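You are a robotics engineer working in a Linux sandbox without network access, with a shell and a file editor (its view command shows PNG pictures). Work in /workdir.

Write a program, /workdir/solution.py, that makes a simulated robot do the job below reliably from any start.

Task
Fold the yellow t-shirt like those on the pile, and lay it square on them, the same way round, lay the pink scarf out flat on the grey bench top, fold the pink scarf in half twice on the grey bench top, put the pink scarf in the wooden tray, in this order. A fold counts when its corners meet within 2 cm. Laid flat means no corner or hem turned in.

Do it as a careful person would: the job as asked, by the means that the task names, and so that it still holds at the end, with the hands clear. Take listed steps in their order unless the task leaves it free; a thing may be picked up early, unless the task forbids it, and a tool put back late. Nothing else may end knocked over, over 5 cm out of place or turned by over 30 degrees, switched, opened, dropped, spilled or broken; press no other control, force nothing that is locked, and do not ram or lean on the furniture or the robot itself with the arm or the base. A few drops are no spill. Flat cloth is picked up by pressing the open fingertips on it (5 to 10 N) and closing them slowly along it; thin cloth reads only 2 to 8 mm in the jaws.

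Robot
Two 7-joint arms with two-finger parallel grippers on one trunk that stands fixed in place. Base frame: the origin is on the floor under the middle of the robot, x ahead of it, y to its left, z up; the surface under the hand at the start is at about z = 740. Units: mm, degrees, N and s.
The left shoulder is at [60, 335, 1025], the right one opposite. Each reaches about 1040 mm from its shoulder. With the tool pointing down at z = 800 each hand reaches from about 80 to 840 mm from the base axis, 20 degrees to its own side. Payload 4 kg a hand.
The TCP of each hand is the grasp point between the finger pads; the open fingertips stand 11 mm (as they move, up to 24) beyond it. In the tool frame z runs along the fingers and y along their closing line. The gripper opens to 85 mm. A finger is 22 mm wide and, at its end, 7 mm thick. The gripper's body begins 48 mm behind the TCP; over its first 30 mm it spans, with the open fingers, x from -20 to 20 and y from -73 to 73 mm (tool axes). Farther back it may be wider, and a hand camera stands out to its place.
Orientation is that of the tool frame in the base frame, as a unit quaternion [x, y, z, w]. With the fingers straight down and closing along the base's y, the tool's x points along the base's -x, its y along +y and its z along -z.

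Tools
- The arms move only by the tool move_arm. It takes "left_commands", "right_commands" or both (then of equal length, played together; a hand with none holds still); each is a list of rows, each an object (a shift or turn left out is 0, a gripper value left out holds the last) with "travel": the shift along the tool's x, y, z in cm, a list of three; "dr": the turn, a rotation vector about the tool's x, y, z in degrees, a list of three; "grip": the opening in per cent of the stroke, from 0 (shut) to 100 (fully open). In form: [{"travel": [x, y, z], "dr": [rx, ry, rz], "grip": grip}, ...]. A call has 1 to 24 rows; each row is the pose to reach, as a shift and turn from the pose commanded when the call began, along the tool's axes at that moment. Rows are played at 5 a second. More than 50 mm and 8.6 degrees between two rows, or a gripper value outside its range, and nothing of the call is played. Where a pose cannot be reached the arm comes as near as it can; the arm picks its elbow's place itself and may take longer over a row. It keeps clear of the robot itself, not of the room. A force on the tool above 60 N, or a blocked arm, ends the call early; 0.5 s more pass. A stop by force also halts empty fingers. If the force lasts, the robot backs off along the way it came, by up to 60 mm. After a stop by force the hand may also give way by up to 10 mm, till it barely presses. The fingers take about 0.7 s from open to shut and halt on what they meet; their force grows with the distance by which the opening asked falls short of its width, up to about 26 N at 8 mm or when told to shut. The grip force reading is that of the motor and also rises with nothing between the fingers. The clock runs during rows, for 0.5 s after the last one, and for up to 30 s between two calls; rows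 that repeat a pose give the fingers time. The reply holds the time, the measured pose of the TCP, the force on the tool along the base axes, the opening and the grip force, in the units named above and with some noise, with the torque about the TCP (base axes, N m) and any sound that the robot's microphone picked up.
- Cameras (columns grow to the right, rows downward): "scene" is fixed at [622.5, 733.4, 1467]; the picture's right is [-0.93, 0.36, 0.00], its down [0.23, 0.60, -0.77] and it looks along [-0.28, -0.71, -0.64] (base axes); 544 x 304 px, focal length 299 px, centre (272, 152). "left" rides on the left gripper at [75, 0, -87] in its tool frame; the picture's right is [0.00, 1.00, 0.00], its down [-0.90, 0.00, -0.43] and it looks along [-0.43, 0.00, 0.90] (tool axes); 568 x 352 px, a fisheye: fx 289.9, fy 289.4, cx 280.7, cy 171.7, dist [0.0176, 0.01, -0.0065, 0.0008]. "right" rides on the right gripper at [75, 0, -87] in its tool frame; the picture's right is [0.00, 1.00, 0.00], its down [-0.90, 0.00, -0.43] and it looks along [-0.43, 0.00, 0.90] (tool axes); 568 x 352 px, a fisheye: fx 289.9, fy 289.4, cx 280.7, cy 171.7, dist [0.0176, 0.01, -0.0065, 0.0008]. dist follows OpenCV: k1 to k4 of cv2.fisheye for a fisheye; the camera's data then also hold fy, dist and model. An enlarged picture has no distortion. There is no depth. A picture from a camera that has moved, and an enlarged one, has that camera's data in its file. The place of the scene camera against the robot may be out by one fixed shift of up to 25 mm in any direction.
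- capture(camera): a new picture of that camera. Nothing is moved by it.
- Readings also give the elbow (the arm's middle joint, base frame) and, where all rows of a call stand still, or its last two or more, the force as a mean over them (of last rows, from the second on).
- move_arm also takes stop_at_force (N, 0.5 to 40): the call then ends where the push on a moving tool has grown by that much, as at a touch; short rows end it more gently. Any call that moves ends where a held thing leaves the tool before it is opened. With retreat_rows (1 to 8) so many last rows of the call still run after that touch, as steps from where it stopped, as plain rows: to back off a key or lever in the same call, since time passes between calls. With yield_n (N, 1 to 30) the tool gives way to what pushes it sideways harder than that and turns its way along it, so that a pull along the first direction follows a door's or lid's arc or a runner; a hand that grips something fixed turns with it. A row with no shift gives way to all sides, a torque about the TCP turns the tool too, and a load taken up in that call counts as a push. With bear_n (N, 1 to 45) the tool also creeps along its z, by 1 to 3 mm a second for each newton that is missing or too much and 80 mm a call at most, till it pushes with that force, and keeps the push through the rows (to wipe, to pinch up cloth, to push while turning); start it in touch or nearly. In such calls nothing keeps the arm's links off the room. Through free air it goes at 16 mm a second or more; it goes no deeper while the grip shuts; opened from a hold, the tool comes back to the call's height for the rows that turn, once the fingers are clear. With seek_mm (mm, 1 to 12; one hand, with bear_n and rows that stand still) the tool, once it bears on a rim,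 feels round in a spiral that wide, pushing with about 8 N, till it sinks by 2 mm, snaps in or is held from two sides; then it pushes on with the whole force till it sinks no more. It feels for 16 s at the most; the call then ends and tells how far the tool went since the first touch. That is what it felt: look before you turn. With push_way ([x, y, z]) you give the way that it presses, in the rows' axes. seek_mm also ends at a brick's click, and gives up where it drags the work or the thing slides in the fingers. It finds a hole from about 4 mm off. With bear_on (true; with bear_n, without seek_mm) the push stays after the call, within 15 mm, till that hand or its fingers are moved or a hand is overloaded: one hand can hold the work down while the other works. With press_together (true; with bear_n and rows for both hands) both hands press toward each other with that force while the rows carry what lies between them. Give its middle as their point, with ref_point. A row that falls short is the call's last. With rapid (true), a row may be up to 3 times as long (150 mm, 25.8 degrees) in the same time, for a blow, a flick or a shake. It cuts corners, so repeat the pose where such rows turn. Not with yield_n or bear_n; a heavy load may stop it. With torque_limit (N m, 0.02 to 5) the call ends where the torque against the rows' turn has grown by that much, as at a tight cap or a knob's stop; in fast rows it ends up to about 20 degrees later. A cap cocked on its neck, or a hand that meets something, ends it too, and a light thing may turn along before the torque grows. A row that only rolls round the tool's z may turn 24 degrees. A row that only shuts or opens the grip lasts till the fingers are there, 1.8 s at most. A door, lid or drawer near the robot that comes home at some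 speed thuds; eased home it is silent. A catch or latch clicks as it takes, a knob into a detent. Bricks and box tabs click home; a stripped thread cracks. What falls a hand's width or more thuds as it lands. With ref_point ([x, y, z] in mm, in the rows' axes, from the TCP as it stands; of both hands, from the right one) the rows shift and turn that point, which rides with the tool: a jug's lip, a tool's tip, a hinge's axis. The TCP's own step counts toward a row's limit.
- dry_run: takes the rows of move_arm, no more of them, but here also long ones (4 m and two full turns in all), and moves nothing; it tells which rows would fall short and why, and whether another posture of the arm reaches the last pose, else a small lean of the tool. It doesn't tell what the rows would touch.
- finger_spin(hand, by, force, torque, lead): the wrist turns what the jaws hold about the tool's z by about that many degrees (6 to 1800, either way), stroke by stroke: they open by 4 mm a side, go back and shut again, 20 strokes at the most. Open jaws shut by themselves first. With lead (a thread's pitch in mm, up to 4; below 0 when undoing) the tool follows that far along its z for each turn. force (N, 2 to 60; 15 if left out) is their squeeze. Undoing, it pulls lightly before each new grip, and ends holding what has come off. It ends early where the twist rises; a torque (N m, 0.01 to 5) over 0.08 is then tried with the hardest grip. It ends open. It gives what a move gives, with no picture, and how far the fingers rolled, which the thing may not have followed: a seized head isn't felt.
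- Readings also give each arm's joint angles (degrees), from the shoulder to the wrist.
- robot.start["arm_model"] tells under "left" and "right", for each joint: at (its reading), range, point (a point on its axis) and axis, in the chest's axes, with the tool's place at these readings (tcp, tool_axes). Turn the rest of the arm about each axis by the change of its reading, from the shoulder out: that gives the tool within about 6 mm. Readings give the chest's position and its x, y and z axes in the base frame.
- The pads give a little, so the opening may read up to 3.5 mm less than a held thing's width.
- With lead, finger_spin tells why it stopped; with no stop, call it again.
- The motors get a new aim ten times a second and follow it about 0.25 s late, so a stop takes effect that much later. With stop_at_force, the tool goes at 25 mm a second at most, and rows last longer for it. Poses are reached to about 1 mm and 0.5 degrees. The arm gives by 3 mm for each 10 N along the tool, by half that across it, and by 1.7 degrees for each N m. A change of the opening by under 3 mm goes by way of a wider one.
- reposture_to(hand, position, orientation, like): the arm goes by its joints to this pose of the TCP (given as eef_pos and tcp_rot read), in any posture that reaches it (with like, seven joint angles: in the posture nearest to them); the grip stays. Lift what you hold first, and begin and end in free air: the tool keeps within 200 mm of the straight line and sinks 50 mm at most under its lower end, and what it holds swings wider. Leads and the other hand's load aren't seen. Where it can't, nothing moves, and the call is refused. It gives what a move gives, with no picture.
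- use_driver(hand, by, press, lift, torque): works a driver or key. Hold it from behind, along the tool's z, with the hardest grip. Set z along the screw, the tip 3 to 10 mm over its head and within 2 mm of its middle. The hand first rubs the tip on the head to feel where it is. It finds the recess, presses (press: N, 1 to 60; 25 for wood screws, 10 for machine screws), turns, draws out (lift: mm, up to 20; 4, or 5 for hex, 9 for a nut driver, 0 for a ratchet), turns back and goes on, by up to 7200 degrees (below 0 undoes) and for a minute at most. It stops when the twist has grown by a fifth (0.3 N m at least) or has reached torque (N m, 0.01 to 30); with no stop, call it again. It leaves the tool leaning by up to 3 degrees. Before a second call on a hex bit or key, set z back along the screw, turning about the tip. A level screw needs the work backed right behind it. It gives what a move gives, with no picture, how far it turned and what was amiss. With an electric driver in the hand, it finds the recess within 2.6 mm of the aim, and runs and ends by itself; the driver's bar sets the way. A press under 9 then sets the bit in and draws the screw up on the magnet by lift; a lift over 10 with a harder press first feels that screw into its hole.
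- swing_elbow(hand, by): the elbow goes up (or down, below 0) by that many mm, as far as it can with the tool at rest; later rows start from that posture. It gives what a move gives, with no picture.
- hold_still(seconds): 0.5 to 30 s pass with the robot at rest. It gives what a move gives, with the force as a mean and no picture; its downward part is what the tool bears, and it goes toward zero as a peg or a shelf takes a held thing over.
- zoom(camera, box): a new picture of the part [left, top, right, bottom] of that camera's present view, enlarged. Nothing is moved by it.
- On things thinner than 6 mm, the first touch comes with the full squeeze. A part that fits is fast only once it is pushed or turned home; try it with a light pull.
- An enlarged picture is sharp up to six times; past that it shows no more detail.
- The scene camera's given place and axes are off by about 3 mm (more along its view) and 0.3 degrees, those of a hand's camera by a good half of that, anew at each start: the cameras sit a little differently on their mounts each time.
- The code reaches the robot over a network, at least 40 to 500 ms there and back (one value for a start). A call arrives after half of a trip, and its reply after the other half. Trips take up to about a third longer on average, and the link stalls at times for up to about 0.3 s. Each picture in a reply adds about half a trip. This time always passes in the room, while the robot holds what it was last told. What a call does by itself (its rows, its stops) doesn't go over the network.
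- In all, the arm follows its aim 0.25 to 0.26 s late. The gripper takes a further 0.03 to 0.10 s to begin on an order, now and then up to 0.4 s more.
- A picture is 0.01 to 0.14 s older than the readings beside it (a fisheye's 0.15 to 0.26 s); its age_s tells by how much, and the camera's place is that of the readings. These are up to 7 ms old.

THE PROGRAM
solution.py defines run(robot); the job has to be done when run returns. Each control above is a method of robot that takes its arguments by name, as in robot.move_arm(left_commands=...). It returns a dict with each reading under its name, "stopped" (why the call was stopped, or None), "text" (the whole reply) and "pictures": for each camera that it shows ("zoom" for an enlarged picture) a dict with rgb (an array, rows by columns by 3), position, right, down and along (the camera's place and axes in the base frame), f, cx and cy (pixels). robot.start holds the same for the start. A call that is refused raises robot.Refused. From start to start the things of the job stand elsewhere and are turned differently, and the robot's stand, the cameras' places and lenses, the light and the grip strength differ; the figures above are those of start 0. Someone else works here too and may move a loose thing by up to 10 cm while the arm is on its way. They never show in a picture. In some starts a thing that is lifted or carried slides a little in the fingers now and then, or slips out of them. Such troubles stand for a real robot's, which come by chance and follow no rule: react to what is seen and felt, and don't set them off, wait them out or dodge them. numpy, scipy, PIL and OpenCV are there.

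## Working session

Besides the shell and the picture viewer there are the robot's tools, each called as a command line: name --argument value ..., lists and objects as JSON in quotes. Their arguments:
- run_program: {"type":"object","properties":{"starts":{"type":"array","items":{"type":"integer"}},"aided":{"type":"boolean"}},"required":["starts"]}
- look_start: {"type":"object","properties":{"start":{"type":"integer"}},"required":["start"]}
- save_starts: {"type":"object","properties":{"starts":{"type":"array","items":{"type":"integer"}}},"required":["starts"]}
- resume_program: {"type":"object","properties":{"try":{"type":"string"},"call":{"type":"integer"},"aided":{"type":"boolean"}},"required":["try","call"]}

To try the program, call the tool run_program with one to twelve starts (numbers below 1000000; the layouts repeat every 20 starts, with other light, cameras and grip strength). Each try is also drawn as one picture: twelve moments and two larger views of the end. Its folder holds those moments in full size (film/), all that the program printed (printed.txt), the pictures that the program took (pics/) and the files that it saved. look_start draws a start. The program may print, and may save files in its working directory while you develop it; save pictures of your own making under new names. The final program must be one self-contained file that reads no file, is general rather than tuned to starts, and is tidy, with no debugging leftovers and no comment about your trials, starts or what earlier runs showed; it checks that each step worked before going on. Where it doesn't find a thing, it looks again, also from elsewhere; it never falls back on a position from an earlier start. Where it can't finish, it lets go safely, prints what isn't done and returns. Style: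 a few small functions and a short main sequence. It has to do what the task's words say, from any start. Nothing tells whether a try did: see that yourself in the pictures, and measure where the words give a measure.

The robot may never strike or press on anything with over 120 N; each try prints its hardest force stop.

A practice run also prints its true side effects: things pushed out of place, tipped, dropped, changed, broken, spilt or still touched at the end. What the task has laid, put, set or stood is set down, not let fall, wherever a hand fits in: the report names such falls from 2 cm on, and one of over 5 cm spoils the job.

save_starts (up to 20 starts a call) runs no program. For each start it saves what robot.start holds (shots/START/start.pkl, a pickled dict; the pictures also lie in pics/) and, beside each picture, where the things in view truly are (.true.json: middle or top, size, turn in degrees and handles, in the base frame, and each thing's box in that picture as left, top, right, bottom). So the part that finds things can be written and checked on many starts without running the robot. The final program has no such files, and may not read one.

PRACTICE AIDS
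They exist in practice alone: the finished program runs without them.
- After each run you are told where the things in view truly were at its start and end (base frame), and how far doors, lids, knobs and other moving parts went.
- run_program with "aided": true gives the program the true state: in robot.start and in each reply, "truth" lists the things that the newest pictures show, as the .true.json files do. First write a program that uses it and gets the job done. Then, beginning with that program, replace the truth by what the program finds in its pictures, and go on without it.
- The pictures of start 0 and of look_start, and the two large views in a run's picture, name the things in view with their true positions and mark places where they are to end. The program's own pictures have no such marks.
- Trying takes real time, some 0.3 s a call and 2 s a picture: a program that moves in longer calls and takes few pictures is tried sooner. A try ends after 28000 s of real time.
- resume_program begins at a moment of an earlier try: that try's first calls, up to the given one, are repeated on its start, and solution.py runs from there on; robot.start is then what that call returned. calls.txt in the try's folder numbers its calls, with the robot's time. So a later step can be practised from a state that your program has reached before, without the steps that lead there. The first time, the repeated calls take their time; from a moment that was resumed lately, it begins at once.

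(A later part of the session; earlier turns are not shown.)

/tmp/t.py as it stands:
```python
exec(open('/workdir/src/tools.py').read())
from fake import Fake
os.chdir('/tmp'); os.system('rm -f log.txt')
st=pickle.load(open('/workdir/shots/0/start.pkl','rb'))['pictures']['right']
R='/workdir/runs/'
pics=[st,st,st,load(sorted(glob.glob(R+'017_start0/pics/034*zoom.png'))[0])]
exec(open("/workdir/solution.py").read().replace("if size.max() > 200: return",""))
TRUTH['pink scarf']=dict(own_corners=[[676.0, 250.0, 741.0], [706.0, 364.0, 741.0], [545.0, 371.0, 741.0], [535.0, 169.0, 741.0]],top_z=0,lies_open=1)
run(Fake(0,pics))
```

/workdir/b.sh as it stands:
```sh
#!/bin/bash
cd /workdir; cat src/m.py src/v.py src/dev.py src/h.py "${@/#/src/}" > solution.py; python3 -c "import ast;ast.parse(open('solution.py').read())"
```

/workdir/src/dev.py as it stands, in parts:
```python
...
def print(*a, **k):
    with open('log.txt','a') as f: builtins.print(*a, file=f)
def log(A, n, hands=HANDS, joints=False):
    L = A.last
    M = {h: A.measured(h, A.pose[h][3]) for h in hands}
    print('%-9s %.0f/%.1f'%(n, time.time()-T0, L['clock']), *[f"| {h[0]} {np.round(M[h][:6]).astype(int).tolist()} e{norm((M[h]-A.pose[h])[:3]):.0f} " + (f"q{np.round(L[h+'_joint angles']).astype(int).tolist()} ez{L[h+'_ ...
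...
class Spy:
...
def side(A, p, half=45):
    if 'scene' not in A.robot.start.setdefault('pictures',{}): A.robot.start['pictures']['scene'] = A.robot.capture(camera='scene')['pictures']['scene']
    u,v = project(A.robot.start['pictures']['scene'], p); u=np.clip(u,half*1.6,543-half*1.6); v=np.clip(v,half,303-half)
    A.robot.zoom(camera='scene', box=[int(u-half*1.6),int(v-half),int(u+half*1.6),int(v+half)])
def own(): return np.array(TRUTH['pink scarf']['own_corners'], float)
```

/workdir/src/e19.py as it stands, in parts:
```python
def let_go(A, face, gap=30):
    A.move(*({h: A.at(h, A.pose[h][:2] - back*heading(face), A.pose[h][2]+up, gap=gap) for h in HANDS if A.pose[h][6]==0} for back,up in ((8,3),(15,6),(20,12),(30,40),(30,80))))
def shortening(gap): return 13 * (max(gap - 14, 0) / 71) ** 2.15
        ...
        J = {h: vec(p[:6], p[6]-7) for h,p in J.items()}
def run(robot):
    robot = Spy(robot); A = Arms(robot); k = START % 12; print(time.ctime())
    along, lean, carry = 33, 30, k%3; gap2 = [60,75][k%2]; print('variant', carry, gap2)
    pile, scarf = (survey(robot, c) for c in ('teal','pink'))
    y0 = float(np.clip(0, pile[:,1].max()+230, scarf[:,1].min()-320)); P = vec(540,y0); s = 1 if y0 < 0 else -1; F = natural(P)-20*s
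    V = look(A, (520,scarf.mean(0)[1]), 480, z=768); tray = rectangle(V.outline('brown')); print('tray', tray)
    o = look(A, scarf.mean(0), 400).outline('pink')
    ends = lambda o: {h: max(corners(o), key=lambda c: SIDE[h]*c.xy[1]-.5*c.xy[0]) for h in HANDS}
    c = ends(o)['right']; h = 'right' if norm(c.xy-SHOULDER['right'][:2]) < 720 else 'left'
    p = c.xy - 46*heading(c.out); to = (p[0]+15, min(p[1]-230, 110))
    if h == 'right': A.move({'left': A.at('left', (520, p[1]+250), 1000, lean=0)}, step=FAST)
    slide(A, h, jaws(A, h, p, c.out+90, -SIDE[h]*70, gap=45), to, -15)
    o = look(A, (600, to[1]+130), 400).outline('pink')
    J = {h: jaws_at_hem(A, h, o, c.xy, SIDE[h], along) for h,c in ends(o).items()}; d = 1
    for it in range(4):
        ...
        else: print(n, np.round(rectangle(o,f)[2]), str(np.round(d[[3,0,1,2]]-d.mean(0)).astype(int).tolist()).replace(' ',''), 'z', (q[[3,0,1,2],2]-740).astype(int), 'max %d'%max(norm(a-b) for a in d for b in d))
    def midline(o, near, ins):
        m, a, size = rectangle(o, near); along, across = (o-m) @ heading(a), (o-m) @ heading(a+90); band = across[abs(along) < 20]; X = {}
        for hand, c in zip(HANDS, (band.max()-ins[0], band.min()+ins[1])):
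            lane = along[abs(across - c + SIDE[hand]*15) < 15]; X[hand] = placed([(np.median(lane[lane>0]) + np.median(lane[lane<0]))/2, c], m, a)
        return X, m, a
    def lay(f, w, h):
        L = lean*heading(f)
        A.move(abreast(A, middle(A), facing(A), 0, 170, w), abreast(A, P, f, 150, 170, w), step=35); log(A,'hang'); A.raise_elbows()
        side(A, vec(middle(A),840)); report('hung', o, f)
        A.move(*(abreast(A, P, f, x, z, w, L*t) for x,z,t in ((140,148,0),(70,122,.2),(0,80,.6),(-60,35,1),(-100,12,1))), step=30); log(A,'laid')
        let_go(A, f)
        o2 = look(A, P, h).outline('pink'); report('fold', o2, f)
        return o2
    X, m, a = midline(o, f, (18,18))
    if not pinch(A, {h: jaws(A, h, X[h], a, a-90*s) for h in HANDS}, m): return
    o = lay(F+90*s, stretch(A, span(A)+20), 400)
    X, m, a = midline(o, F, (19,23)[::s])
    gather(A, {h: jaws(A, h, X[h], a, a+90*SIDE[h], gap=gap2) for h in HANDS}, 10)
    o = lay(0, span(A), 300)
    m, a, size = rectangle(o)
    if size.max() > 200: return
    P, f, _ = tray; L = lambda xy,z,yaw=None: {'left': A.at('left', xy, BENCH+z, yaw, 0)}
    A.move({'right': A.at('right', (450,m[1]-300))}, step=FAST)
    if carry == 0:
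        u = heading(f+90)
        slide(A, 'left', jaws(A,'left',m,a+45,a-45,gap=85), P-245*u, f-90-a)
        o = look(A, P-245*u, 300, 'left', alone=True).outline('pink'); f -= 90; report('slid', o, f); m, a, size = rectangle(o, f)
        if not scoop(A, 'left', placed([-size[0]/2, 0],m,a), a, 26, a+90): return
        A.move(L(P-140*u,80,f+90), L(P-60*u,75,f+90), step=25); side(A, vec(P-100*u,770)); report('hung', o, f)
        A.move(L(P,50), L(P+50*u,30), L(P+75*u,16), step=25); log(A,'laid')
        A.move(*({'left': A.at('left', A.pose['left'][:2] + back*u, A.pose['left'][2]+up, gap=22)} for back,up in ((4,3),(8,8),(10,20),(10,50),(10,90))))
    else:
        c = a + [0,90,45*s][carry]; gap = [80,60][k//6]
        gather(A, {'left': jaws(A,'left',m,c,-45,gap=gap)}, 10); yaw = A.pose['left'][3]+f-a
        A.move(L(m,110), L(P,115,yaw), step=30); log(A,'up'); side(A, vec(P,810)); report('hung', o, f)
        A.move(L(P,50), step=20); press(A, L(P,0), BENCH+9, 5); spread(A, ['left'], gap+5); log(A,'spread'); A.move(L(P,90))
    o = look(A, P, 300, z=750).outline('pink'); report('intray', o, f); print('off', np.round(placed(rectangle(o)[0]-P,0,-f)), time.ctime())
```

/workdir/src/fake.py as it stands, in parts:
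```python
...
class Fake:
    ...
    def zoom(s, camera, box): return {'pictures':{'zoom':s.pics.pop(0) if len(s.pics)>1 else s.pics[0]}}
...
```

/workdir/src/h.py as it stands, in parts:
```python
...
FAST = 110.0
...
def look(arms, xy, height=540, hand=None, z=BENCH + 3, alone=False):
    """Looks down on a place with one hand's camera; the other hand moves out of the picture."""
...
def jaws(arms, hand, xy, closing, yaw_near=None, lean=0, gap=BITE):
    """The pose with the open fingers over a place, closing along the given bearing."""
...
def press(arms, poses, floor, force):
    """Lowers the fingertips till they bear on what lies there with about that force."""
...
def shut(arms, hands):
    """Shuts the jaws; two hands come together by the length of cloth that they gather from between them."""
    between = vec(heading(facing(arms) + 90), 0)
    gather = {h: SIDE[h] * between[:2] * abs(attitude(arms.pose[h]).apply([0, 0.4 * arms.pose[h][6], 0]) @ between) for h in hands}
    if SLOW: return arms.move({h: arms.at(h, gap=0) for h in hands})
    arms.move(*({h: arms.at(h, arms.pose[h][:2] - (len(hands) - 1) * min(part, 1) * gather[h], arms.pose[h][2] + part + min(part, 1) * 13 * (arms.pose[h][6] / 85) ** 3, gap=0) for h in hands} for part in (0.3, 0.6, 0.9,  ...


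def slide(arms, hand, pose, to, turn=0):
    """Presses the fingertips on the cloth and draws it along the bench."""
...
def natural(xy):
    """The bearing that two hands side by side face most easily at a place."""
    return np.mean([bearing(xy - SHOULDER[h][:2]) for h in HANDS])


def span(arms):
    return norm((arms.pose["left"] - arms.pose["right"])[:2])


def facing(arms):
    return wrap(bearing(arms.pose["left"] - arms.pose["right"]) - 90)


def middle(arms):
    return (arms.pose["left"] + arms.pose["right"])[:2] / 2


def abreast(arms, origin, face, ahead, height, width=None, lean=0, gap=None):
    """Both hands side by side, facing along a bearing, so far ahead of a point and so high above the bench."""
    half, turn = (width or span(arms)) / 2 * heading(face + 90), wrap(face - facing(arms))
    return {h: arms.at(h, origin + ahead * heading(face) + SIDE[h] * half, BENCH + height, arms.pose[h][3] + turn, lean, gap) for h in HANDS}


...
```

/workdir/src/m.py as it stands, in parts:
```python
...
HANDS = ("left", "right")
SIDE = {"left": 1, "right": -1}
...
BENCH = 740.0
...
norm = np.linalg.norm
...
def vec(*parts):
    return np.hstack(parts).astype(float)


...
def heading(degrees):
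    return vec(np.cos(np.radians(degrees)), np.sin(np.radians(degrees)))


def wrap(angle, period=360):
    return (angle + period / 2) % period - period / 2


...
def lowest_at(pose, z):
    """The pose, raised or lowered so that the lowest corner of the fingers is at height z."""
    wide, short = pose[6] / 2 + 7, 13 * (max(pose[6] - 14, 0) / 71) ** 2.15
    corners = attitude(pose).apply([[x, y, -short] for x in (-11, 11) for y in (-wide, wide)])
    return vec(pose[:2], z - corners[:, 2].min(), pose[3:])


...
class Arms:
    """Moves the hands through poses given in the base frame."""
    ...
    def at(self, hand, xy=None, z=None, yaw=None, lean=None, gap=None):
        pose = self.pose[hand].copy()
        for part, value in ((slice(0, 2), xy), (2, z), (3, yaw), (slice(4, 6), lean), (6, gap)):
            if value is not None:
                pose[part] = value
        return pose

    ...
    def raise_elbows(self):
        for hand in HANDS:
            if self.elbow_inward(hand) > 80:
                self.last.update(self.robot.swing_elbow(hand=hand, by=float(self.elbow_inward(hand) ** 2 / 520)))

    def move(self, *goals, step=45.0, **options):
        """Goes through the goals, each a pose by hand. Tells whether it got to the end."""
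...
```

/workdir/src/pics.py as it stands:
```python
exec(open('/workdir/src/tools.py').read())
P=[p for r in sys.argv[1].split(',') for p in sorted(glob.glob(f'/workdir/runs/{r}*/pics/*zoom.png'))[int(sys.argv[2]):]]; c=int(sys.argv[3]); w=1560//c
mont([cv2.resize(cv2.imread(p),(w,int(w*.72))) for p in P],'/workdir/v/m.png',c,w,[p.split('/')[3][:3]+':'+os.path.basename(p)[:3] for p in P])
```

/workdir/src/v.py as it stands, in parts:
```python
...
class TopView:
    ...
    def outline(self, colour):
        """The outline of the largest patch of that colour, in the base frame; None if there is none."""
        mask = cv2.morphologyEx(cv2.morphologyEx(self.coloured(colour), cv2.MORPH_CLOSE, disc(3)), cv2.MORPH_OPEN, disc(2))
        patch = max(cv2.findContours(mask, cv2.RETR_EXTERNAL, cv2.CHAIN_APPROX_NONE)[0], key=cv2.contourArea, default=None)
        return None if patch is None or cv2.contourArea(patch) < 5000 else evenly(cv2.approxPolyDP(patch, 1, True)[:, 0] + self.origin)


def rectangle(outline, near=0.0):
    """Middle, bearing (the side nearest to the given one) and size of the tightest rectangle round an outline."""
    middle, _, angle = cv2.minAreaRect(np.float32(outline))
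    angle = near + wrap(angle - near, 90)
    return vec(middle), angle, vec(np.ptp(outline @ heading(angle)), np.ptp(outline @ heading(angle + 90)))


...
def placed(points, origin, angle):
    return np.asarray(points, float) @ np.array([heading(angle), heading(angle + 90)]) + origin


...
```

View /workdir/v/m.png

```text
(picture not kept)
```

```bash
cd /workdir
for s in 2 16 19 8 12; do echo "== $s"; awk '/^fold/&&!n{n=NR} {a[NR]=$0} END{for(i=n;i<=NR;i++)print a[i]}' runs/023_start$s/log.txt | grep -E "^(press|shut|wait|lift|hang|laid|scooped)" | head -9| sed -E 's/ [0-9]+\/[0-9.]+//; s/ el[-0-9]+ q[-0-9]+//g; s/  +/ /g; s/, /,/g' ; done; grep -E -B1 -A3 "^laid" runs/023_start17/log.txt | sed -n 10,20p | cut -c1-260
```

```text
== 2
press | l [558,-258,750,47,-16,-35] e7 F[-2,1,7] w60.5 | r [472,-351,736,-133,0,0] e6 F[-2,0,8] w60.7
shut | l [556,-258,750,47,-16,-35] e2 F[-1,0,1] w1.6 | r [474,-350,743,-133,0,0] e7 F[1,1,10] w7.4
hang | l [690,-220,910,90,20,-18] e1 F[0,0,0] w1.6 | r [691,-345,910,-90,0,0] e1 F[0,2,0] w1.7
laid | l [440,-219,752,90,30,0] e1 F[0,-1,2] w1.6 | r [439,-345,754,-90,21,0] e2 F[0,0,0] w1.7
== 16
press | l [552,-37,737,64,0,0] e8 F[-1,0,7] w60.9 | r [497,-156,736,-116,0,0] e6 F[-1,-1,11] w60.9
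shut | l [552,-38,742,64,1,0] e6 F[1,0,6] w3.8 | r [498,-155,742,-116,0,0] e5 F[1,0,5] w2.8
hang | l [691,-5,911,89,5,-3] e2 F[0,0,0] w2.0 | r [693,-132,913,-90,0,0] e5 F[0,0,0] w2.2
laid | l [440,-4,756,89,30,0] e4 F[1,0,1] w2.0 | r [441,-132,754,-90,30,0] e3 F[-1,0,2] w2.2
== 19
press | l [552,-45,732,64,0,0] e6 F[-2,1,8] w75.9 | r [499,-160,732,-116,0,0] e7 F[-2,-1,8] w75.9
shut | l [553,-46,742,64,0,0] e5 F[0,-1,6] w3.5 | r [500,-159,742,-116,0,0] e6 F[1,0,4] w4.7
hang | l [690,-10,909,89,5,-3] e2 F[1,-3,0] w2.8 | r [691,-136,911,-91,0,0] e2 F[0,1,0] w3.7
laid | l [437,-10,752,89,30,0] e3 F[0,0,2] w2.8 | r [441,-136,753,-91,30,0] e2 F[1,0,0] w3.7
press | l [498,-72,737,0,0,0] e7 F[-1,2,10] w60.6
shut | l [498,-72,742,0,0,0] e6 F[0,1,8] w5.4
press | l [368,342,751,-2,0,0] e3 F[0,0,8] w2.9
== 8
press | l [497,153,736,116,0,0] e5 F[-2,0,10] w61.0 | r [553,37,736,-64,0,0] e7 F[0,-2,10] w61.3
shut | l [498,152,741,116,1,0] e5 F[0,-2,9] w4.5 | r [554,38,742,-64,0,0] e6 F[0,2,8] w3.9
hang | l [688,127,912,90,0,0] e2 F[0,-2,0] w4.5 | r [690,-3,910,-90,5,3] e1 F[0,1,-1] w3.9
laid | l [440,128,751,90,30,0] e1 F[0,0,0] w4.5 | r [441,-2,752,-90,30,0] e1 F[0,1,0] w3.9
press | l [505,72,737,44,0,0] e5 F[-2,0,11] w61.9
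shut | l [506,71,743,44,1,0] e5 F[0,-1,8] w10.0
wait | l [506,71,743,44,1,0] e5 F[0,-1,10] w10.0
press | l [505,71,739,44,0,0] e5 F[-2,1,10] w54.2
shut | l [506,71,743,44,1,0] e5 F[0,-1,8] w6.1
== 12
press | l [561,-154,737,56,0,0] e7 F[-1,1,8] w60.3 | r [491,-258,736,-124,0,0] e3 F[-1,0,9] w61.0
shut | l [562,-155,742,56,0,-1] e6 F[-2,-1,8] w4.8 | r [492,-257,744,-124,1,0] e5 F[3,1,6] w4.0
hang | l [690,-111,910,90,12,-9] e1 F[0,0,-1] w4.1 | r [689,-239,910,-90,0,0] e2 F[0,0,1] w3.0
laid | l [438,-110,754,90,30,0] e3 F[-1,0,0] w4.1 | r [439,-241,752,-90,25,-2] e1 F[0,1,3] w3.2
press | l [503,-190,729,-48,0,0] e3 F[-1,0,4] w85.3
press | l [368,85,740,0,0,-3] e1 F[0,-1,3] w42.4
scooped | l [368,67,743,0,0,-3] e1 F[1,0,3] w0.0
lift | l [368,67,802,0,0,-3] e2 F[0,-1,0] w0.0
spread    431/86.0 | l [743, -137, 742, -31, 17, -12] e2 F[0, -1, 0] w48.1 el-5 q-3 | r [584, -373, 739, -34, 0, 0] e1 F[1, 1, 2] w48.4 el86 q-5
released  443/87.7 | l [741, -137, 803, -31, 17, -12] e1 F[0, 0, 0] w48.8 el1 q-3 | r [582, -373, 797, -34, 0, 0] e1 F[0, 0, 0] w48.4 el88 q-8
--
hung [339. 336.] L [14. -3.] R [ 3. -1.]
laid      618/113.5 | l [358, -171, 751, -34, 17, 25] e2 F[1, -1, 1] w1.9 el11 q-42 | r [611, -341, 754, -34, 16, 25] e2 F[-2, 2, 0] w2.2 el7 q30
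   ! 56 left hand out of reach, approached as far as the arm can: row 1 (row 1: the arm would meet the other arm; short by 23.0 mm and 0.0 degrees)
   pic 57 zoom right
   truth pink {own_corners: [[424, -43, 741], [704, -227, 741], [705, -227, 744], [430, -41, 745]], lies_open: 0.52, top_z: 753.0}
--
hung [276. 176.] [[-4,36],[10,22],[-11,-32],[5,-28]] z [60 44 44 52] max 68
laid      863/138.3 | l [439, -121, 752, 59, 30, 0] e2 F[2, -2, 2] w2.9 el66 q-151 | r [439, -225, 753, -121, 26, -1] e2 F[-1, 2, 0] w2.7 el-16 q-114
```

```bash
cd /workdir && for r in 018 021; do for d in $(ls -d runs/${r}_start* | sort -V); do echo -n "${d##*/} $(grep variant $d/log.txt | cut -c9-): "; awk '/^fold/&&!n{n=NR} {a[NR]=$0} END{if(n)for(i=n+1;i<=NR;i++){print a[i]; if(a[i]~/^fold/)break}}' $d/log.txt | grep -E "^(shut|lift|taut |hang|laid|hung|fold)" | sed -E 's/ [0-9]+\/[0-9.]+//; s/[lr] \[[-0-9]+, [-0-9]+, [-0-9]+, [-0-9]+, [-0-9]+, [-0-9]+\] e[0-9]+ F\[[^]]*\] w//g; s/ el[-0-9]+ q[-0-9]+//g; s/\|//g; s/  +/ /g; s/hung \[[0-9. ]*\]/hung/' | tr '\n' ';'; echo; done; done
```

```text
018_start0 33 60 0 False: shut 4.3 5.0;lift 2.8 4.7;taut 130 2.8 4.7;hang 2.8 4.7;hung [[-30,2],[7,8],[10,-18],[14,9]] z [40 41 4 33] max 44;laid 2.8 4.7;fold [195. 181.] [[-20,11],[-12,7],[28,-23],[5,4]] z [1 1 4 5] max 58;
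018_start1 33 80 0 False: shut 3.9 4.1;lift 3.9 4.1;taut 129 3.9 4.1;hang 3.3 3.6;hung [[-12,3],[0,6],[9,-17],[3,7]] z [44 39 13 42] max 29;laid 4.0 3.8;fold [194. 179.] [[-13,6],[-9,6],[24,-22],[-1,10]] z [1 2 2 5] max 45;
018_start2 33 60 30 True: shut 0.0 3.7;lift 0.0 3.7;shut 2.3;lift 2.3 3.7;taut 138 2.3 3.7;hang 2.3 3.7;hung [[0,68],[-48,-84],[26,-30],[23,46]] z [30 1 1 26] max 160;laid 2.3 4.1;fold [208. 204.] [[-18,70],[-7,-105],[33,-21],[-9,56]] z [1 1 3 5] max 175;
018_start3 33 80 30 False: shut 3.9 4.4;lift 3.3 2.8;taut 128 3.3 2.8;hang 3.3 2.8;hung [[-20,9],[-1,-10],[10,-9],[11,10]] z [45 22 23 43] max 34;laid 3.3 2.8;fold [185. 173.] [[-16,7],[10,-9],[12,-9],[-5,10]] z [1 2 4 7] max 32;
018_start5 33 80 0 True: shut 3.2 3.5;lift 3.0 3.5;taut 131 3.0 3.5;hang 3.0 3.5;hung [[-18,10],[-5,7],[9,-27],[14,9]] z [41 40 8 45] max 45;laid 3.5 3.5;fold [198. 184.] [[-12,13],[-13,8],[30,-28],[-4,7]] z [ 1 2 1 10] max 58;
018_start6 38 60 30 False: shut 10.3 3.7;lift 10.1 3.7;taut 141 10.1 3.7;hang 2.2 3.7;hung [[-15,56],[-49,-46],[57,-72],[8,62]] z [41 1 1 23] max 145;laid 2.2 3.7;fold [219. 231.] [[-13,68],[-48,-45],[54,-83],[9,59]] z [1 1 1 4] max 165;
018_start8 38 60 0 True: shut 4.1 4.8;lift 4.1 3.7;taut 129 4.1 3.7;hang 4.1 3.7;hung [[2,-4],[10,8],[1,-4],[-13,0]] z [32 23 33 40] max 24;laid 4.5 4.9;fold [173. 175.] [[5,-5],[10,9],[-3,-3],[-13,-1]] z [3 4 2 1] max 25;
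018_start9 38 80 0 False: shut 2.8 3.3;lift 2.8 3.3;taut 128 2.8 3.3;hang 2.8 3.3;hung [[-15,8],[-12,-12],[8,-6],[19,9]] z [47 25 28 50] max 37;laid 2.8 3.3;fold [184. 173.] [[-22,10],[10,-11],[10,-4],[1,4]] z [1 1 1 1] max 38;
018_start10 38 60 30 False: shut 4.9 2.0;lift 3.2 2.0;taut 133 3.2 2.0;hang 3.2 2.0;hung [[-18,1],[-13,-4],[15,1],[15,1]] z [47 47 34 38] max 33;laid 3.2 2.0;fold [170. 173.] [[-10,5],[-4,-1],[8,0],[7,-3]] z [1 1 1 2] max 18;
018_start11 38 80 30 True: 
018_start16 33 60 0 False: shut 12.5 2.9;lift 12.5 2.9;taut 137 12.5 2.5;hang 12.5 2.5;hung [[2,38],[-21,-16],[8,-71],[11,50]] z [25 1 11 44] max 121;laid 12.5 2.8;fold [189. 195.] [[3,28],[-11,-29],[5,-65],[2,65]] z [1 1 1 2] max 130;
018_start19 38 80 30 False: shut 3.4 3.7;lift 3.4 3.7;taut 130 3.4 3.7;hang 3.4 3.7;hung [[-10,2],[-8,-8],[6,3],[13,4]] z [40 20 38 41] max 24;laid 3.4 3.7;fold [180. 173.] [[-12,1],[12,-7],[0,2],[1,3]] z [1 1 3 7] max 25;
021_start0 0: shut 70.4 6.9;shut 5.0 3.4;hang 5.0 3.4;laid 5.0 3.4;fold [172. 172.] [[-7,1],[1,0],[3,-2],[2,2]] z [1 3 5 9] max 10;
021_start1 1: shut 70.2 3.8;shut 3.3 3.7;hang 3.3 3.7;laid 3.3 3.7;fold [178. 190.] [[-8,-4],[-7,-28],[8,16],[7,16]] z [ 5 12 1 5] max 46;
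021_start2 2: 
021_start3 0: shut 70.2 3.9;shut 3.5 3.8;hang 3.5 3.8;laid 3.5 3.8;fold [172. 173.] [[-6,2],[2,-2],[2,0],[2,0]] z [1 1 1 2] max 8;
021_start4 1: shut 70.1 3.6;shut 3.0 3.6;hang 3.0 3.6;laid 3.0 3.6;fold [192. 179.] [[-13,4],[23,-24],[-4,10],[-7,9]] z [ 1 1 1 11] max 45;
021_start5 2: shut 70.7 5.4;shut 3.4 3.2;hang 3.4 3.0;laid 3.4 3.0;fold [172. 172.] [[-8,2],[4,-4],[2,2],[2,-1]] z [1 2 2 5] max 13;
021_start7 1: shut 70.3 3.7;shut 4.9 3.7;hang 3.8 3.7;laid 3.8 3.7;fold [172. 171.] [[-6,3],[-5,1],[6,-1],[4,-2]] z [1 1 4 4] max 12;
021_start8 2: shut 6.2 70.0;shut 6.2 3.2;hang 4.8 3.2;laid 4.8 3.2;fold [181. 186.] [[-2,-18],[-1,-13],[23,33],[-21,-2]] z [1 1 1 1] max 56;
021_start9 0: shut 70.6 2.8;shut 3.3 2.8;hang 3.3 2.8;laid 3.3 2.8;fold [178. 176.] [[-11,4],[11,-8],[4,-6],[-4,10]] z [1 1 4 1] max 25;
021_start14 2: shut 70.5 8.9;shut 11.9 2.8;hang 11.5 2.8;laid 11.5 3.3;fold [208. 216.] [[-20,49],[-19,-19],[34,-39],[4,10]] z [3 1 1 1] max 103;
021_start16 1: shut 70.1 4.4;shut 3.4 3.2;hang 3.4 3.2;laid 3.4 3.2;fold [186. 176.] [[-10,18],[14,-36],[-8,2],[4,15]] z [ 1 2 0 14] max 59;
021_start18 0: shut 70.4 3.3;shut 2.5 3.3;hang 2.5 3.1;laid 2.5 3.1;fold [182. 196.] [[-7,-2],[-20,-32],[16,9],[11,24]] z [ 6 17 1 8] max 63;
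```

```bash
cd /workdir
python3 - <<'E'
s=open('src/e19.py').read()
lib=s[:s.index("def run(robot)")]
lib+='''
def midline(o, near, ins):
    m, a, size = rectangle(o, near); along, across = (o-m) @ heading(a), (o-m) @ heading(a+90); band = across[abs(along) < 20]; X = {}
    for hand, c in zip(HANDS, (band.max()-ins[0], band.min()+ins[1])):
        lane = along[abs(across - c + SIDE[hand]*15) < 15]; X[hand] = placed([(np.median(lane[lane>0]) + np.median(lane[lane<0]))/2, c], m, a)
    return X, m, a
def rep(n, f, o=None):
    q = own(); d = placed(q[:,:2]-q[:,:2].mean(0), 0, -f); i = ORDER or [0,1,2,3]
    print('>>', n, '' if o is None else np.round(rectangle(o,f)[2]), str(np.round(d[i]).astype(int).tolist()).replace(' ',''), 'z', (q[i,2]-740).astype(int), 'max %d'%max(norm(a-b) for a in d for b in d))
ORDER = []
def lay(A, P, f, w, h):
    L = 30*heading(f)
    A.move(abreast(A, middle(A), facing(A), 0, 40, w), abreast(A, middle(A), facing(A), 0, 170, w), abreast(A, P, f, 135, 170, w), step=30); log(A,'hang'); A.raise_elbows()
    side(A, vec(middle(A),840)); rep('hung', f)
    A.move(*(abreast(A, P, f, x, z, w, L*t) for x,z,t in ((130,146,0),(65,118,.2),(0,76,.6),(-50,35,1),(-85,12,1))), step=30); log(A,'laid')
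    let_go(A, f)
    o = look(A, P, h).outline('pink'); rep('fold', f, o)
    return o
def fold2(A, o, F, s, P, drag=12, gap=72, force=5, slack=2):
    X, m, a = midline(o, F, (18,27)[::s]); free, crease = HANDS[::s]; u = -s*heading(a+90)
    def peek(n): A.robot.zoom(camera=free, box=[130,110,430,350]); rep(n, a)
    J = {h: jaws(A, h, X[h]+(h==free)*drag*u, a, a+90*SIDE[h], gap=85 if h == crease else gap) for h in HANDS}
    wait = J[free].copy(); wait[:2] = X[free]
    A.move({crease: lowest_at(J[crease], BENCH+110), free: lowest_at(wait, BENCH+110)}, step=FAST); A.raise_elbows()
    A.move({crease: lowest_at(J[crease], BENCH+55), free: lowest_at(wait, BENCH+55)})
    press(A, {crease: J[crease]}, BENCH, 7); shut(A, [crease]); log(A,'shut')
    A.move({crease: A.at(crease, z=BENCH+24)}, {crease: A.at(crease, X[crease]+drag*u, BENCH+25)}, {crease: A.at(crease, X[crease]+drag*u, BENCH+5)}, {free: lowest_at(J[free], BENCH+35)}, step=15); peek('arch')
    press(A, {free: J[free]}, BENCH, force); peek('pressed')
    shut(A, [free]); log(A,'shut'); peek('shut')
    return lay(A, P, 0, span(A)-slack, 300)
def carry(A, o, s, tray, depth=42, high=140):
    P, f, _ = tray; m, a, size = rectangle(o); u = heading(f+135); L = lambda x,z: {'left': A.at('left', P+x*u, BENCH+z, f+45, 0)}
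    A.move({'right': A.at('right', (450,m[1]-330))}, step=FAST)
    turn = wrap(f+135-(a-135*s))
    slide(A, 'left', jaws(A,'left',m,a+45,a+45,gap=85), P-245*u, turn)
    o = look(A, P-245*u, 300, 'left', alone=True).outline('pink'); rep('slid', f, o); m, a, size = rectangle(o, f)
    C = o[np.argmax(o@u)]
    p = jaws(A,'left',C-(depth-14)/2*u,f+135,f+45,-3*u,gap=depth+14)
    A.move({'left': lowest_at(p, BENCH+60)}, step=FAST); A.raise_elbows(); press(A, {'left': p}, BENCH, 8); shut(A, ['left']); log(A,'shut',['left'])
    A.robot.zoom(camera='left', box=[130,110,430,350]); rep('gripped', f)
    A.move(L(-160,40), L(-120,high-20), L(-60,high), step=25); log(A,'up',['left']); side(A, vec(P-100*u,780),55); rep('raised', f)
    A.move(L(10,high-10), L(50,high*.65), step=25); side(A, vec(P-40*u,780),55); rep('over', f)
    A.move(L(85,45), L(108,16), step=25); log(A,'laid',['left'])
    A.move(*({'left': A.at('left', A.pose['left'][:2] + back*u, A.pose['left'][2]+up, gap=22)} for back,up in ((3,3),(6,8),(10,20),(20,40),(20,90))))
    o = look(A, P, 300, z=750).outline('pink'); rep('intray', f, o); print('off', np.round(placed(rectangle(o)[0]-P,0,-f)), time.ctime())
'''
open('src/lib.py','w').write(lib)
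open('src/e20.py','w').write('''
def run(robot):
    robot = Spy(robot); A = Arms(robot); P = vec(540,-160); s = 1; F = natural(P)-20; ORDER[:] = [3,0,1,2]
    o = look(A, P, 400).outline('pink')
    o = fold2(A, o, F, s, vec(480,-50))
    carry(A, o, s, (vec(363,240),0,0))
''')
E
./b.sh lib.py e20.py;  python3 /tmp/t.py && tail -3 /tmp/log.txt | cut -c1-200
```

```text
   pic 37 zoom left
>> intray [324. 193.] [[-81,-120],[60,-38],[90,76],[-70,82]] z [1 1 1 1] max 259
off [ 178. -324.] Tue Dec 22 19:30:59 2026
```

resume_program --try "018_start3" --call 55 --aided true

```text
start 3: the program ran to its end; ended at 165 s after 41 calls; force stops 0; side effects: none; picture: runs/024_start3/film.png
truly, at the start (base frame, mm): yellow t-shirt middle [622.0, -576.0, 774.0], its own corners (two of the hem, then the upper outer ends) [[559.0, -574.0, 742.0], [615.0, -574.0, 741.0], [656.0, -672.0, 741.0], [568.0, -494.0, 741.0]], the middle of its top edge [706.0, -592.0, 745.0], 20% lying open; pink scarf middle [643.0, 284.0, 757.0], its own corners [[676.0, 250.0, 741.0], [706.0, 364.0, 741.0], [545.0, 371.0, 741.0], [535.0, 169.0, 741.0]], 37% lying open; grey bench top top [598.0, -160.0, 740.0], turned 90.0 degrees; wooden tray top [363.0, 240.0, 746.0], turned -90.0 degrees; wooden tray middle [363.0, 240.0, 754.0], turned -90.0 degrees
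truly, at the end (base frame, mm): yellow t-shirt middle [622.0, -576.0, 774.0], its own corners (two of the hem, then the upper outer ends) [[559.0, -574.0, 742.0], [615.0, -574.0, 741.0], [656.0, -672.0, 741.0], [568.0, -494.0, 741.0]], the middle of its top edge [706.0, -592.0, 745.0], 20% lying open; pink scarf middle [531.0, 74.0, 746.0], its own corners [[597.0, -16.0, 741.0], [594.0, -20.0, 742.0], [612.0, -3.0, 744.0], [614.0, 11.0, 741.0]], 25% lying open; grey bench top top [598.0, -160.0, 740.0], turned 90.0 degrees; wooden tray top [376.0, 241.0, 746.0], turned -85.0 degrees; wooden tray middle [376.0, 241.0, 754.0], turned -85.0 degrees
```

```bash
cd /workdir; grep -E ">>|!|^shut|^hang|^up|^off" runs/024*/log.txt | cut -c1-170; python3 src/pics.py 024 -10 5
```

```text
shut      75/110.5 | l [570, -118, 788, 56, 0, 0] e7 F[0, 0, -1] w72.1 el54 q-86 | r [504, -222, 742, -125, 0, 0] e2 F[1, -1, 3] w3.9 el47 q-122
>> arch  [[-146,1],[-151,-4],[147,1],[150,2]] z [1 1 1 2] max 300
>> pressed  [[-146,1],[-151,-4],[147,1],[150,2]] z [1 1 1 2] max 301
shut      157/116.9 | l [566, -128, 742, 55, 0, 0] e5 F[-1, 1, 2] w3.5 el53 q-86 | r [497, -232, 744, -125, 0, 0] e3 F[0, 0, -1] w3.2 el50 q-120
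>> shut  [[-113,1],[-128,-7],[128,-2],[114,9]] z [1 1 1 2] max 255
hang      226/121.0 | l [613, 16, 910, 90, 0, 0] e6 F[-1, 0, 0] w3.5 el71 q-106 | r [614, -110, 907, -90, 0, 0] e3 F[-1, 0, 0] w3.2 el25 q-106
>> hung  [[-15,4],[-3,-8],[8,-6],[9,10]] z [59 33 33 53] max 25
   ! 18 left hand out of reach, approached as far as the arm can: row 12 (row 12: the arm would meet the robot's body; short by 21.0 mm and 0.0 degrees)
   ! 19 left hand out of reach, approached as far as the arm can: row 1 (row 1: the arm would meet the robot's body; short by 9.0 mm and 0.0 degrees)
>> fold [187. 172.] [[-19,8],[9,-7],[13,-9],[-4,8]] z [1 1 2 4] max 36
>> slid [171. 188.] [[7,19],[-6,-10],[-8,-14],[8,5]] z [1 1 2 4] max 36
shut      503/153.5 | l [452, 110, 742, 45, 2, -2] e1 F[0, 2, 4] w52.6 el162 q-23
>> gripped  [[7,20],[-7,-10],[-8,-14],[8,4]] z [1 1 2 4] max 36
up        534/155.9 | l [405, 198, 879, 45, 0, 0] e1 F[1, 0, 1] w0.1 el156 q-28
>> raised  [[10,18],[-7,-9],[-10,-13],[8,4]] z [1 1 2 4] max 36
>> over  [[10,18],[-7,-9],[-10,-13],[8,4]] z [1 1 2 4] max 36
>> intray [170. 176.] [[10,18],[-7,-9],[-10,-13],[8,4]] z [1 1 2 4] max 36
off [ 165. -162.] Tue Dec 22 19:41:39 2026
```

View /workdir/v/m.png

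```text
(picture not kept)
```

```bash
cd /workdir
python3 - <<'E'
s=open('src/lib.py').read()
s=s.replace("def midline(",'''def firm_shut(A, hand, rate=9):
    p = A.pose[hand]
    A.move(*({hand: A.at(hand, z=p[2]+shortening(p[6])-shortening(g), gap=max(g,0))} for g in np.arange(p[6]-rate,-3*rate,-rate)))
def midline(''')
s=s.replace("force=5, slack=2","force=18, slack=2, rate=9").replace("shut(A, [free]); log","firm_shut(A, free, rate); log").replace("gap=72","gap=66")
s=s.replace("P-245*u","P-340*u").replace("L(-160,40), L(-120,high-20), L(-60,high)","L(-190,60), L(-120,150), L(-50,170)").replace("L(10,high-10), L(50,high*.65)","L(25,160), L(70,100)").replace("L(85,45), L(108,16)","L(90,45), L(100,16)")
open('src/lib.py','w').write(s)
E
sed -i 's/vec(480,-50)/vec(520,-70)/' src/e20.py; ./b.sh lib.py e20.py;  python3 /tmp/t.py && tail -1 /tmp/log.txt | cut -c1-200
```

```text
off [ 178. -324.] Tue Dec 22 19:46:30 2026
```

resume_program --try "018_start3" --call 55 --aided true

```text
start 3: the program ran to its end; ended at 170 s after 43 calls; force stops 0; side effects: none; picture: runs/025_start3/film.png
truly, at the start (base frame, mm): yellow t-shirt middle [622.0, -576.0, 774.0], its own corners (two of the hem, then the upper outer ends) [[559.0, -574.0, 742.0], [615.0, -574.0, 741.0], [656.0, -672.0, 741.0], [568.0, -494.0, 741.0]], the middle of its top edge [706.0, -592.0, 745.0], 20% lying open; pink scarf middle [643.0, 284.0, 757.0], its own corners [[676.0, 250.0, 741.0], [706.0, 364.0, 741.0], [545.0, 371.0, 741.0], [535.0, 169.0, 741.0]], 37% lying open; grey bench top top [598.0, -160.0, 740.0], turned 90.0 degrees; wooden tray top [363.0, 240.0, 746.0], turned -90.0 degrees; wooden tray middle [363.0, 240.0, 754.0], turned -90.0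 degrees
truly, at the end (base frame, mm): yellow t-shirt middle [622.0, -576.0, 774.0], its own corners (two of the hem, then the upper outer ends) [[559.0, -574.0, 742.0], [615.0, -574.0, 741.0], [656.0, -672.0, 741.0], [568.0, -494.0, 741.0]], the middle of its top edge [706.0, -592.0, 745.0], 20% lying open; pink scarf middle [355.0, 269.0, 755.0], its own corners [[455.0, 222.0, 747.0], [457.0, 229.0, 748.0], [460.0, 232.0, 750.0], [448.0, 247.0, 747.0]], 20% lying open; grey bench top top [598.0, -160.0, 740.0], turned 90.0 degrees; wooden tray top [363.0, 240.0, 746.0], turned -90.0 degrees; wooden tray middle [363.0, 240.0, 754.0], turned -90.0 degrees
```

```bash
cd /workdir; grep -E ">>|!|^shut|^hang|^up|^off" runs/025*/log.txt | cut -c1-170; python3 src/pics.py 025 -10 5
```

```text
shut      56/109.7 | l [570, -118, 790, 55, 0, 0] e7 F[-1, 0, 0] w66.1 el50 q-86 | r [503, -222, 742, -125, 0, 0] e3 F[0, 0, 5] w9.8 el39 q-126
>> arch  [[-144,2],[-150,-3],[145,0],[149,1]] z [1 1 1 2] max 298
>> pressed  [[-145,2],[-150,-2],[146,0],[149,0]] z [1 1 1 2] max 298
shut      219/123.6 | l [569, -133, 742, 55, 1, -1] e15 F[0, -1, 17] w6.6 el53 q-86 | r [497, -233, 743, -125, 0, 0] e3 F[0, 1, 0] w3.0 el35 q-124
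>> shut  [[-107,5],[-121,1],[113,-4],[114,-2]] z [2 1 1 2] max 235
hang      281/127.2 | l [652, -5, 911, 90, 1, 0] e5 F[1, -1, 0] w2.9 el45 q-111 | r [654, -129, 908, -90, 0, 0] e3 F[0, 1, 0] w3.0 el18 q-104
>> hung  [[-27,-4],[-2,-5],[4,3],[26,6]] z [67 39 56 60] max 53
   ! 20 left hand out of reach, approached as far as the arm can: row 3 (row 3: the arm would meet the robot's body; short by 3.0 mm and 0.0 degrees)
>> fold [180. 171.] [[-16,2],[14,-7],[2,1],[1,3]] z [1 1 3 6] max 30
>> slid [170. 179.] [[4,15],[-9,-13],[1,-2],[3,-1]] z [1 1 3 5] max 30
shut      544/159.2 | l [529, 73, 742, 45, 3, -3] e3 F[1, 0, 5] w4.8 el125 q-38
>> gripped  [[4,14],[-9,-12],[1,-2],[3,0]] z [1 1 3 5] max 29
up        592/162.1 | l [398, 205, 908, 45, 0, 0] e2 F[0, 0, 0] w4.8 el97 q-42
>> raised  [[-7,13],[2,-12],[0,-2],[4,1]] z [1 1 1 1] max 26
>> over  [[-9,14],[1,-10],[2,-2],[7,-2]] z [7 7 8 9] max 26
>> intray [162. 178.] [[-7,14],[0,-10],[2,-4],[5,0]] z [ 7  7  8 10] max 25
off [-12.  30.] Tue Dec 22 19:58:36 2026
```

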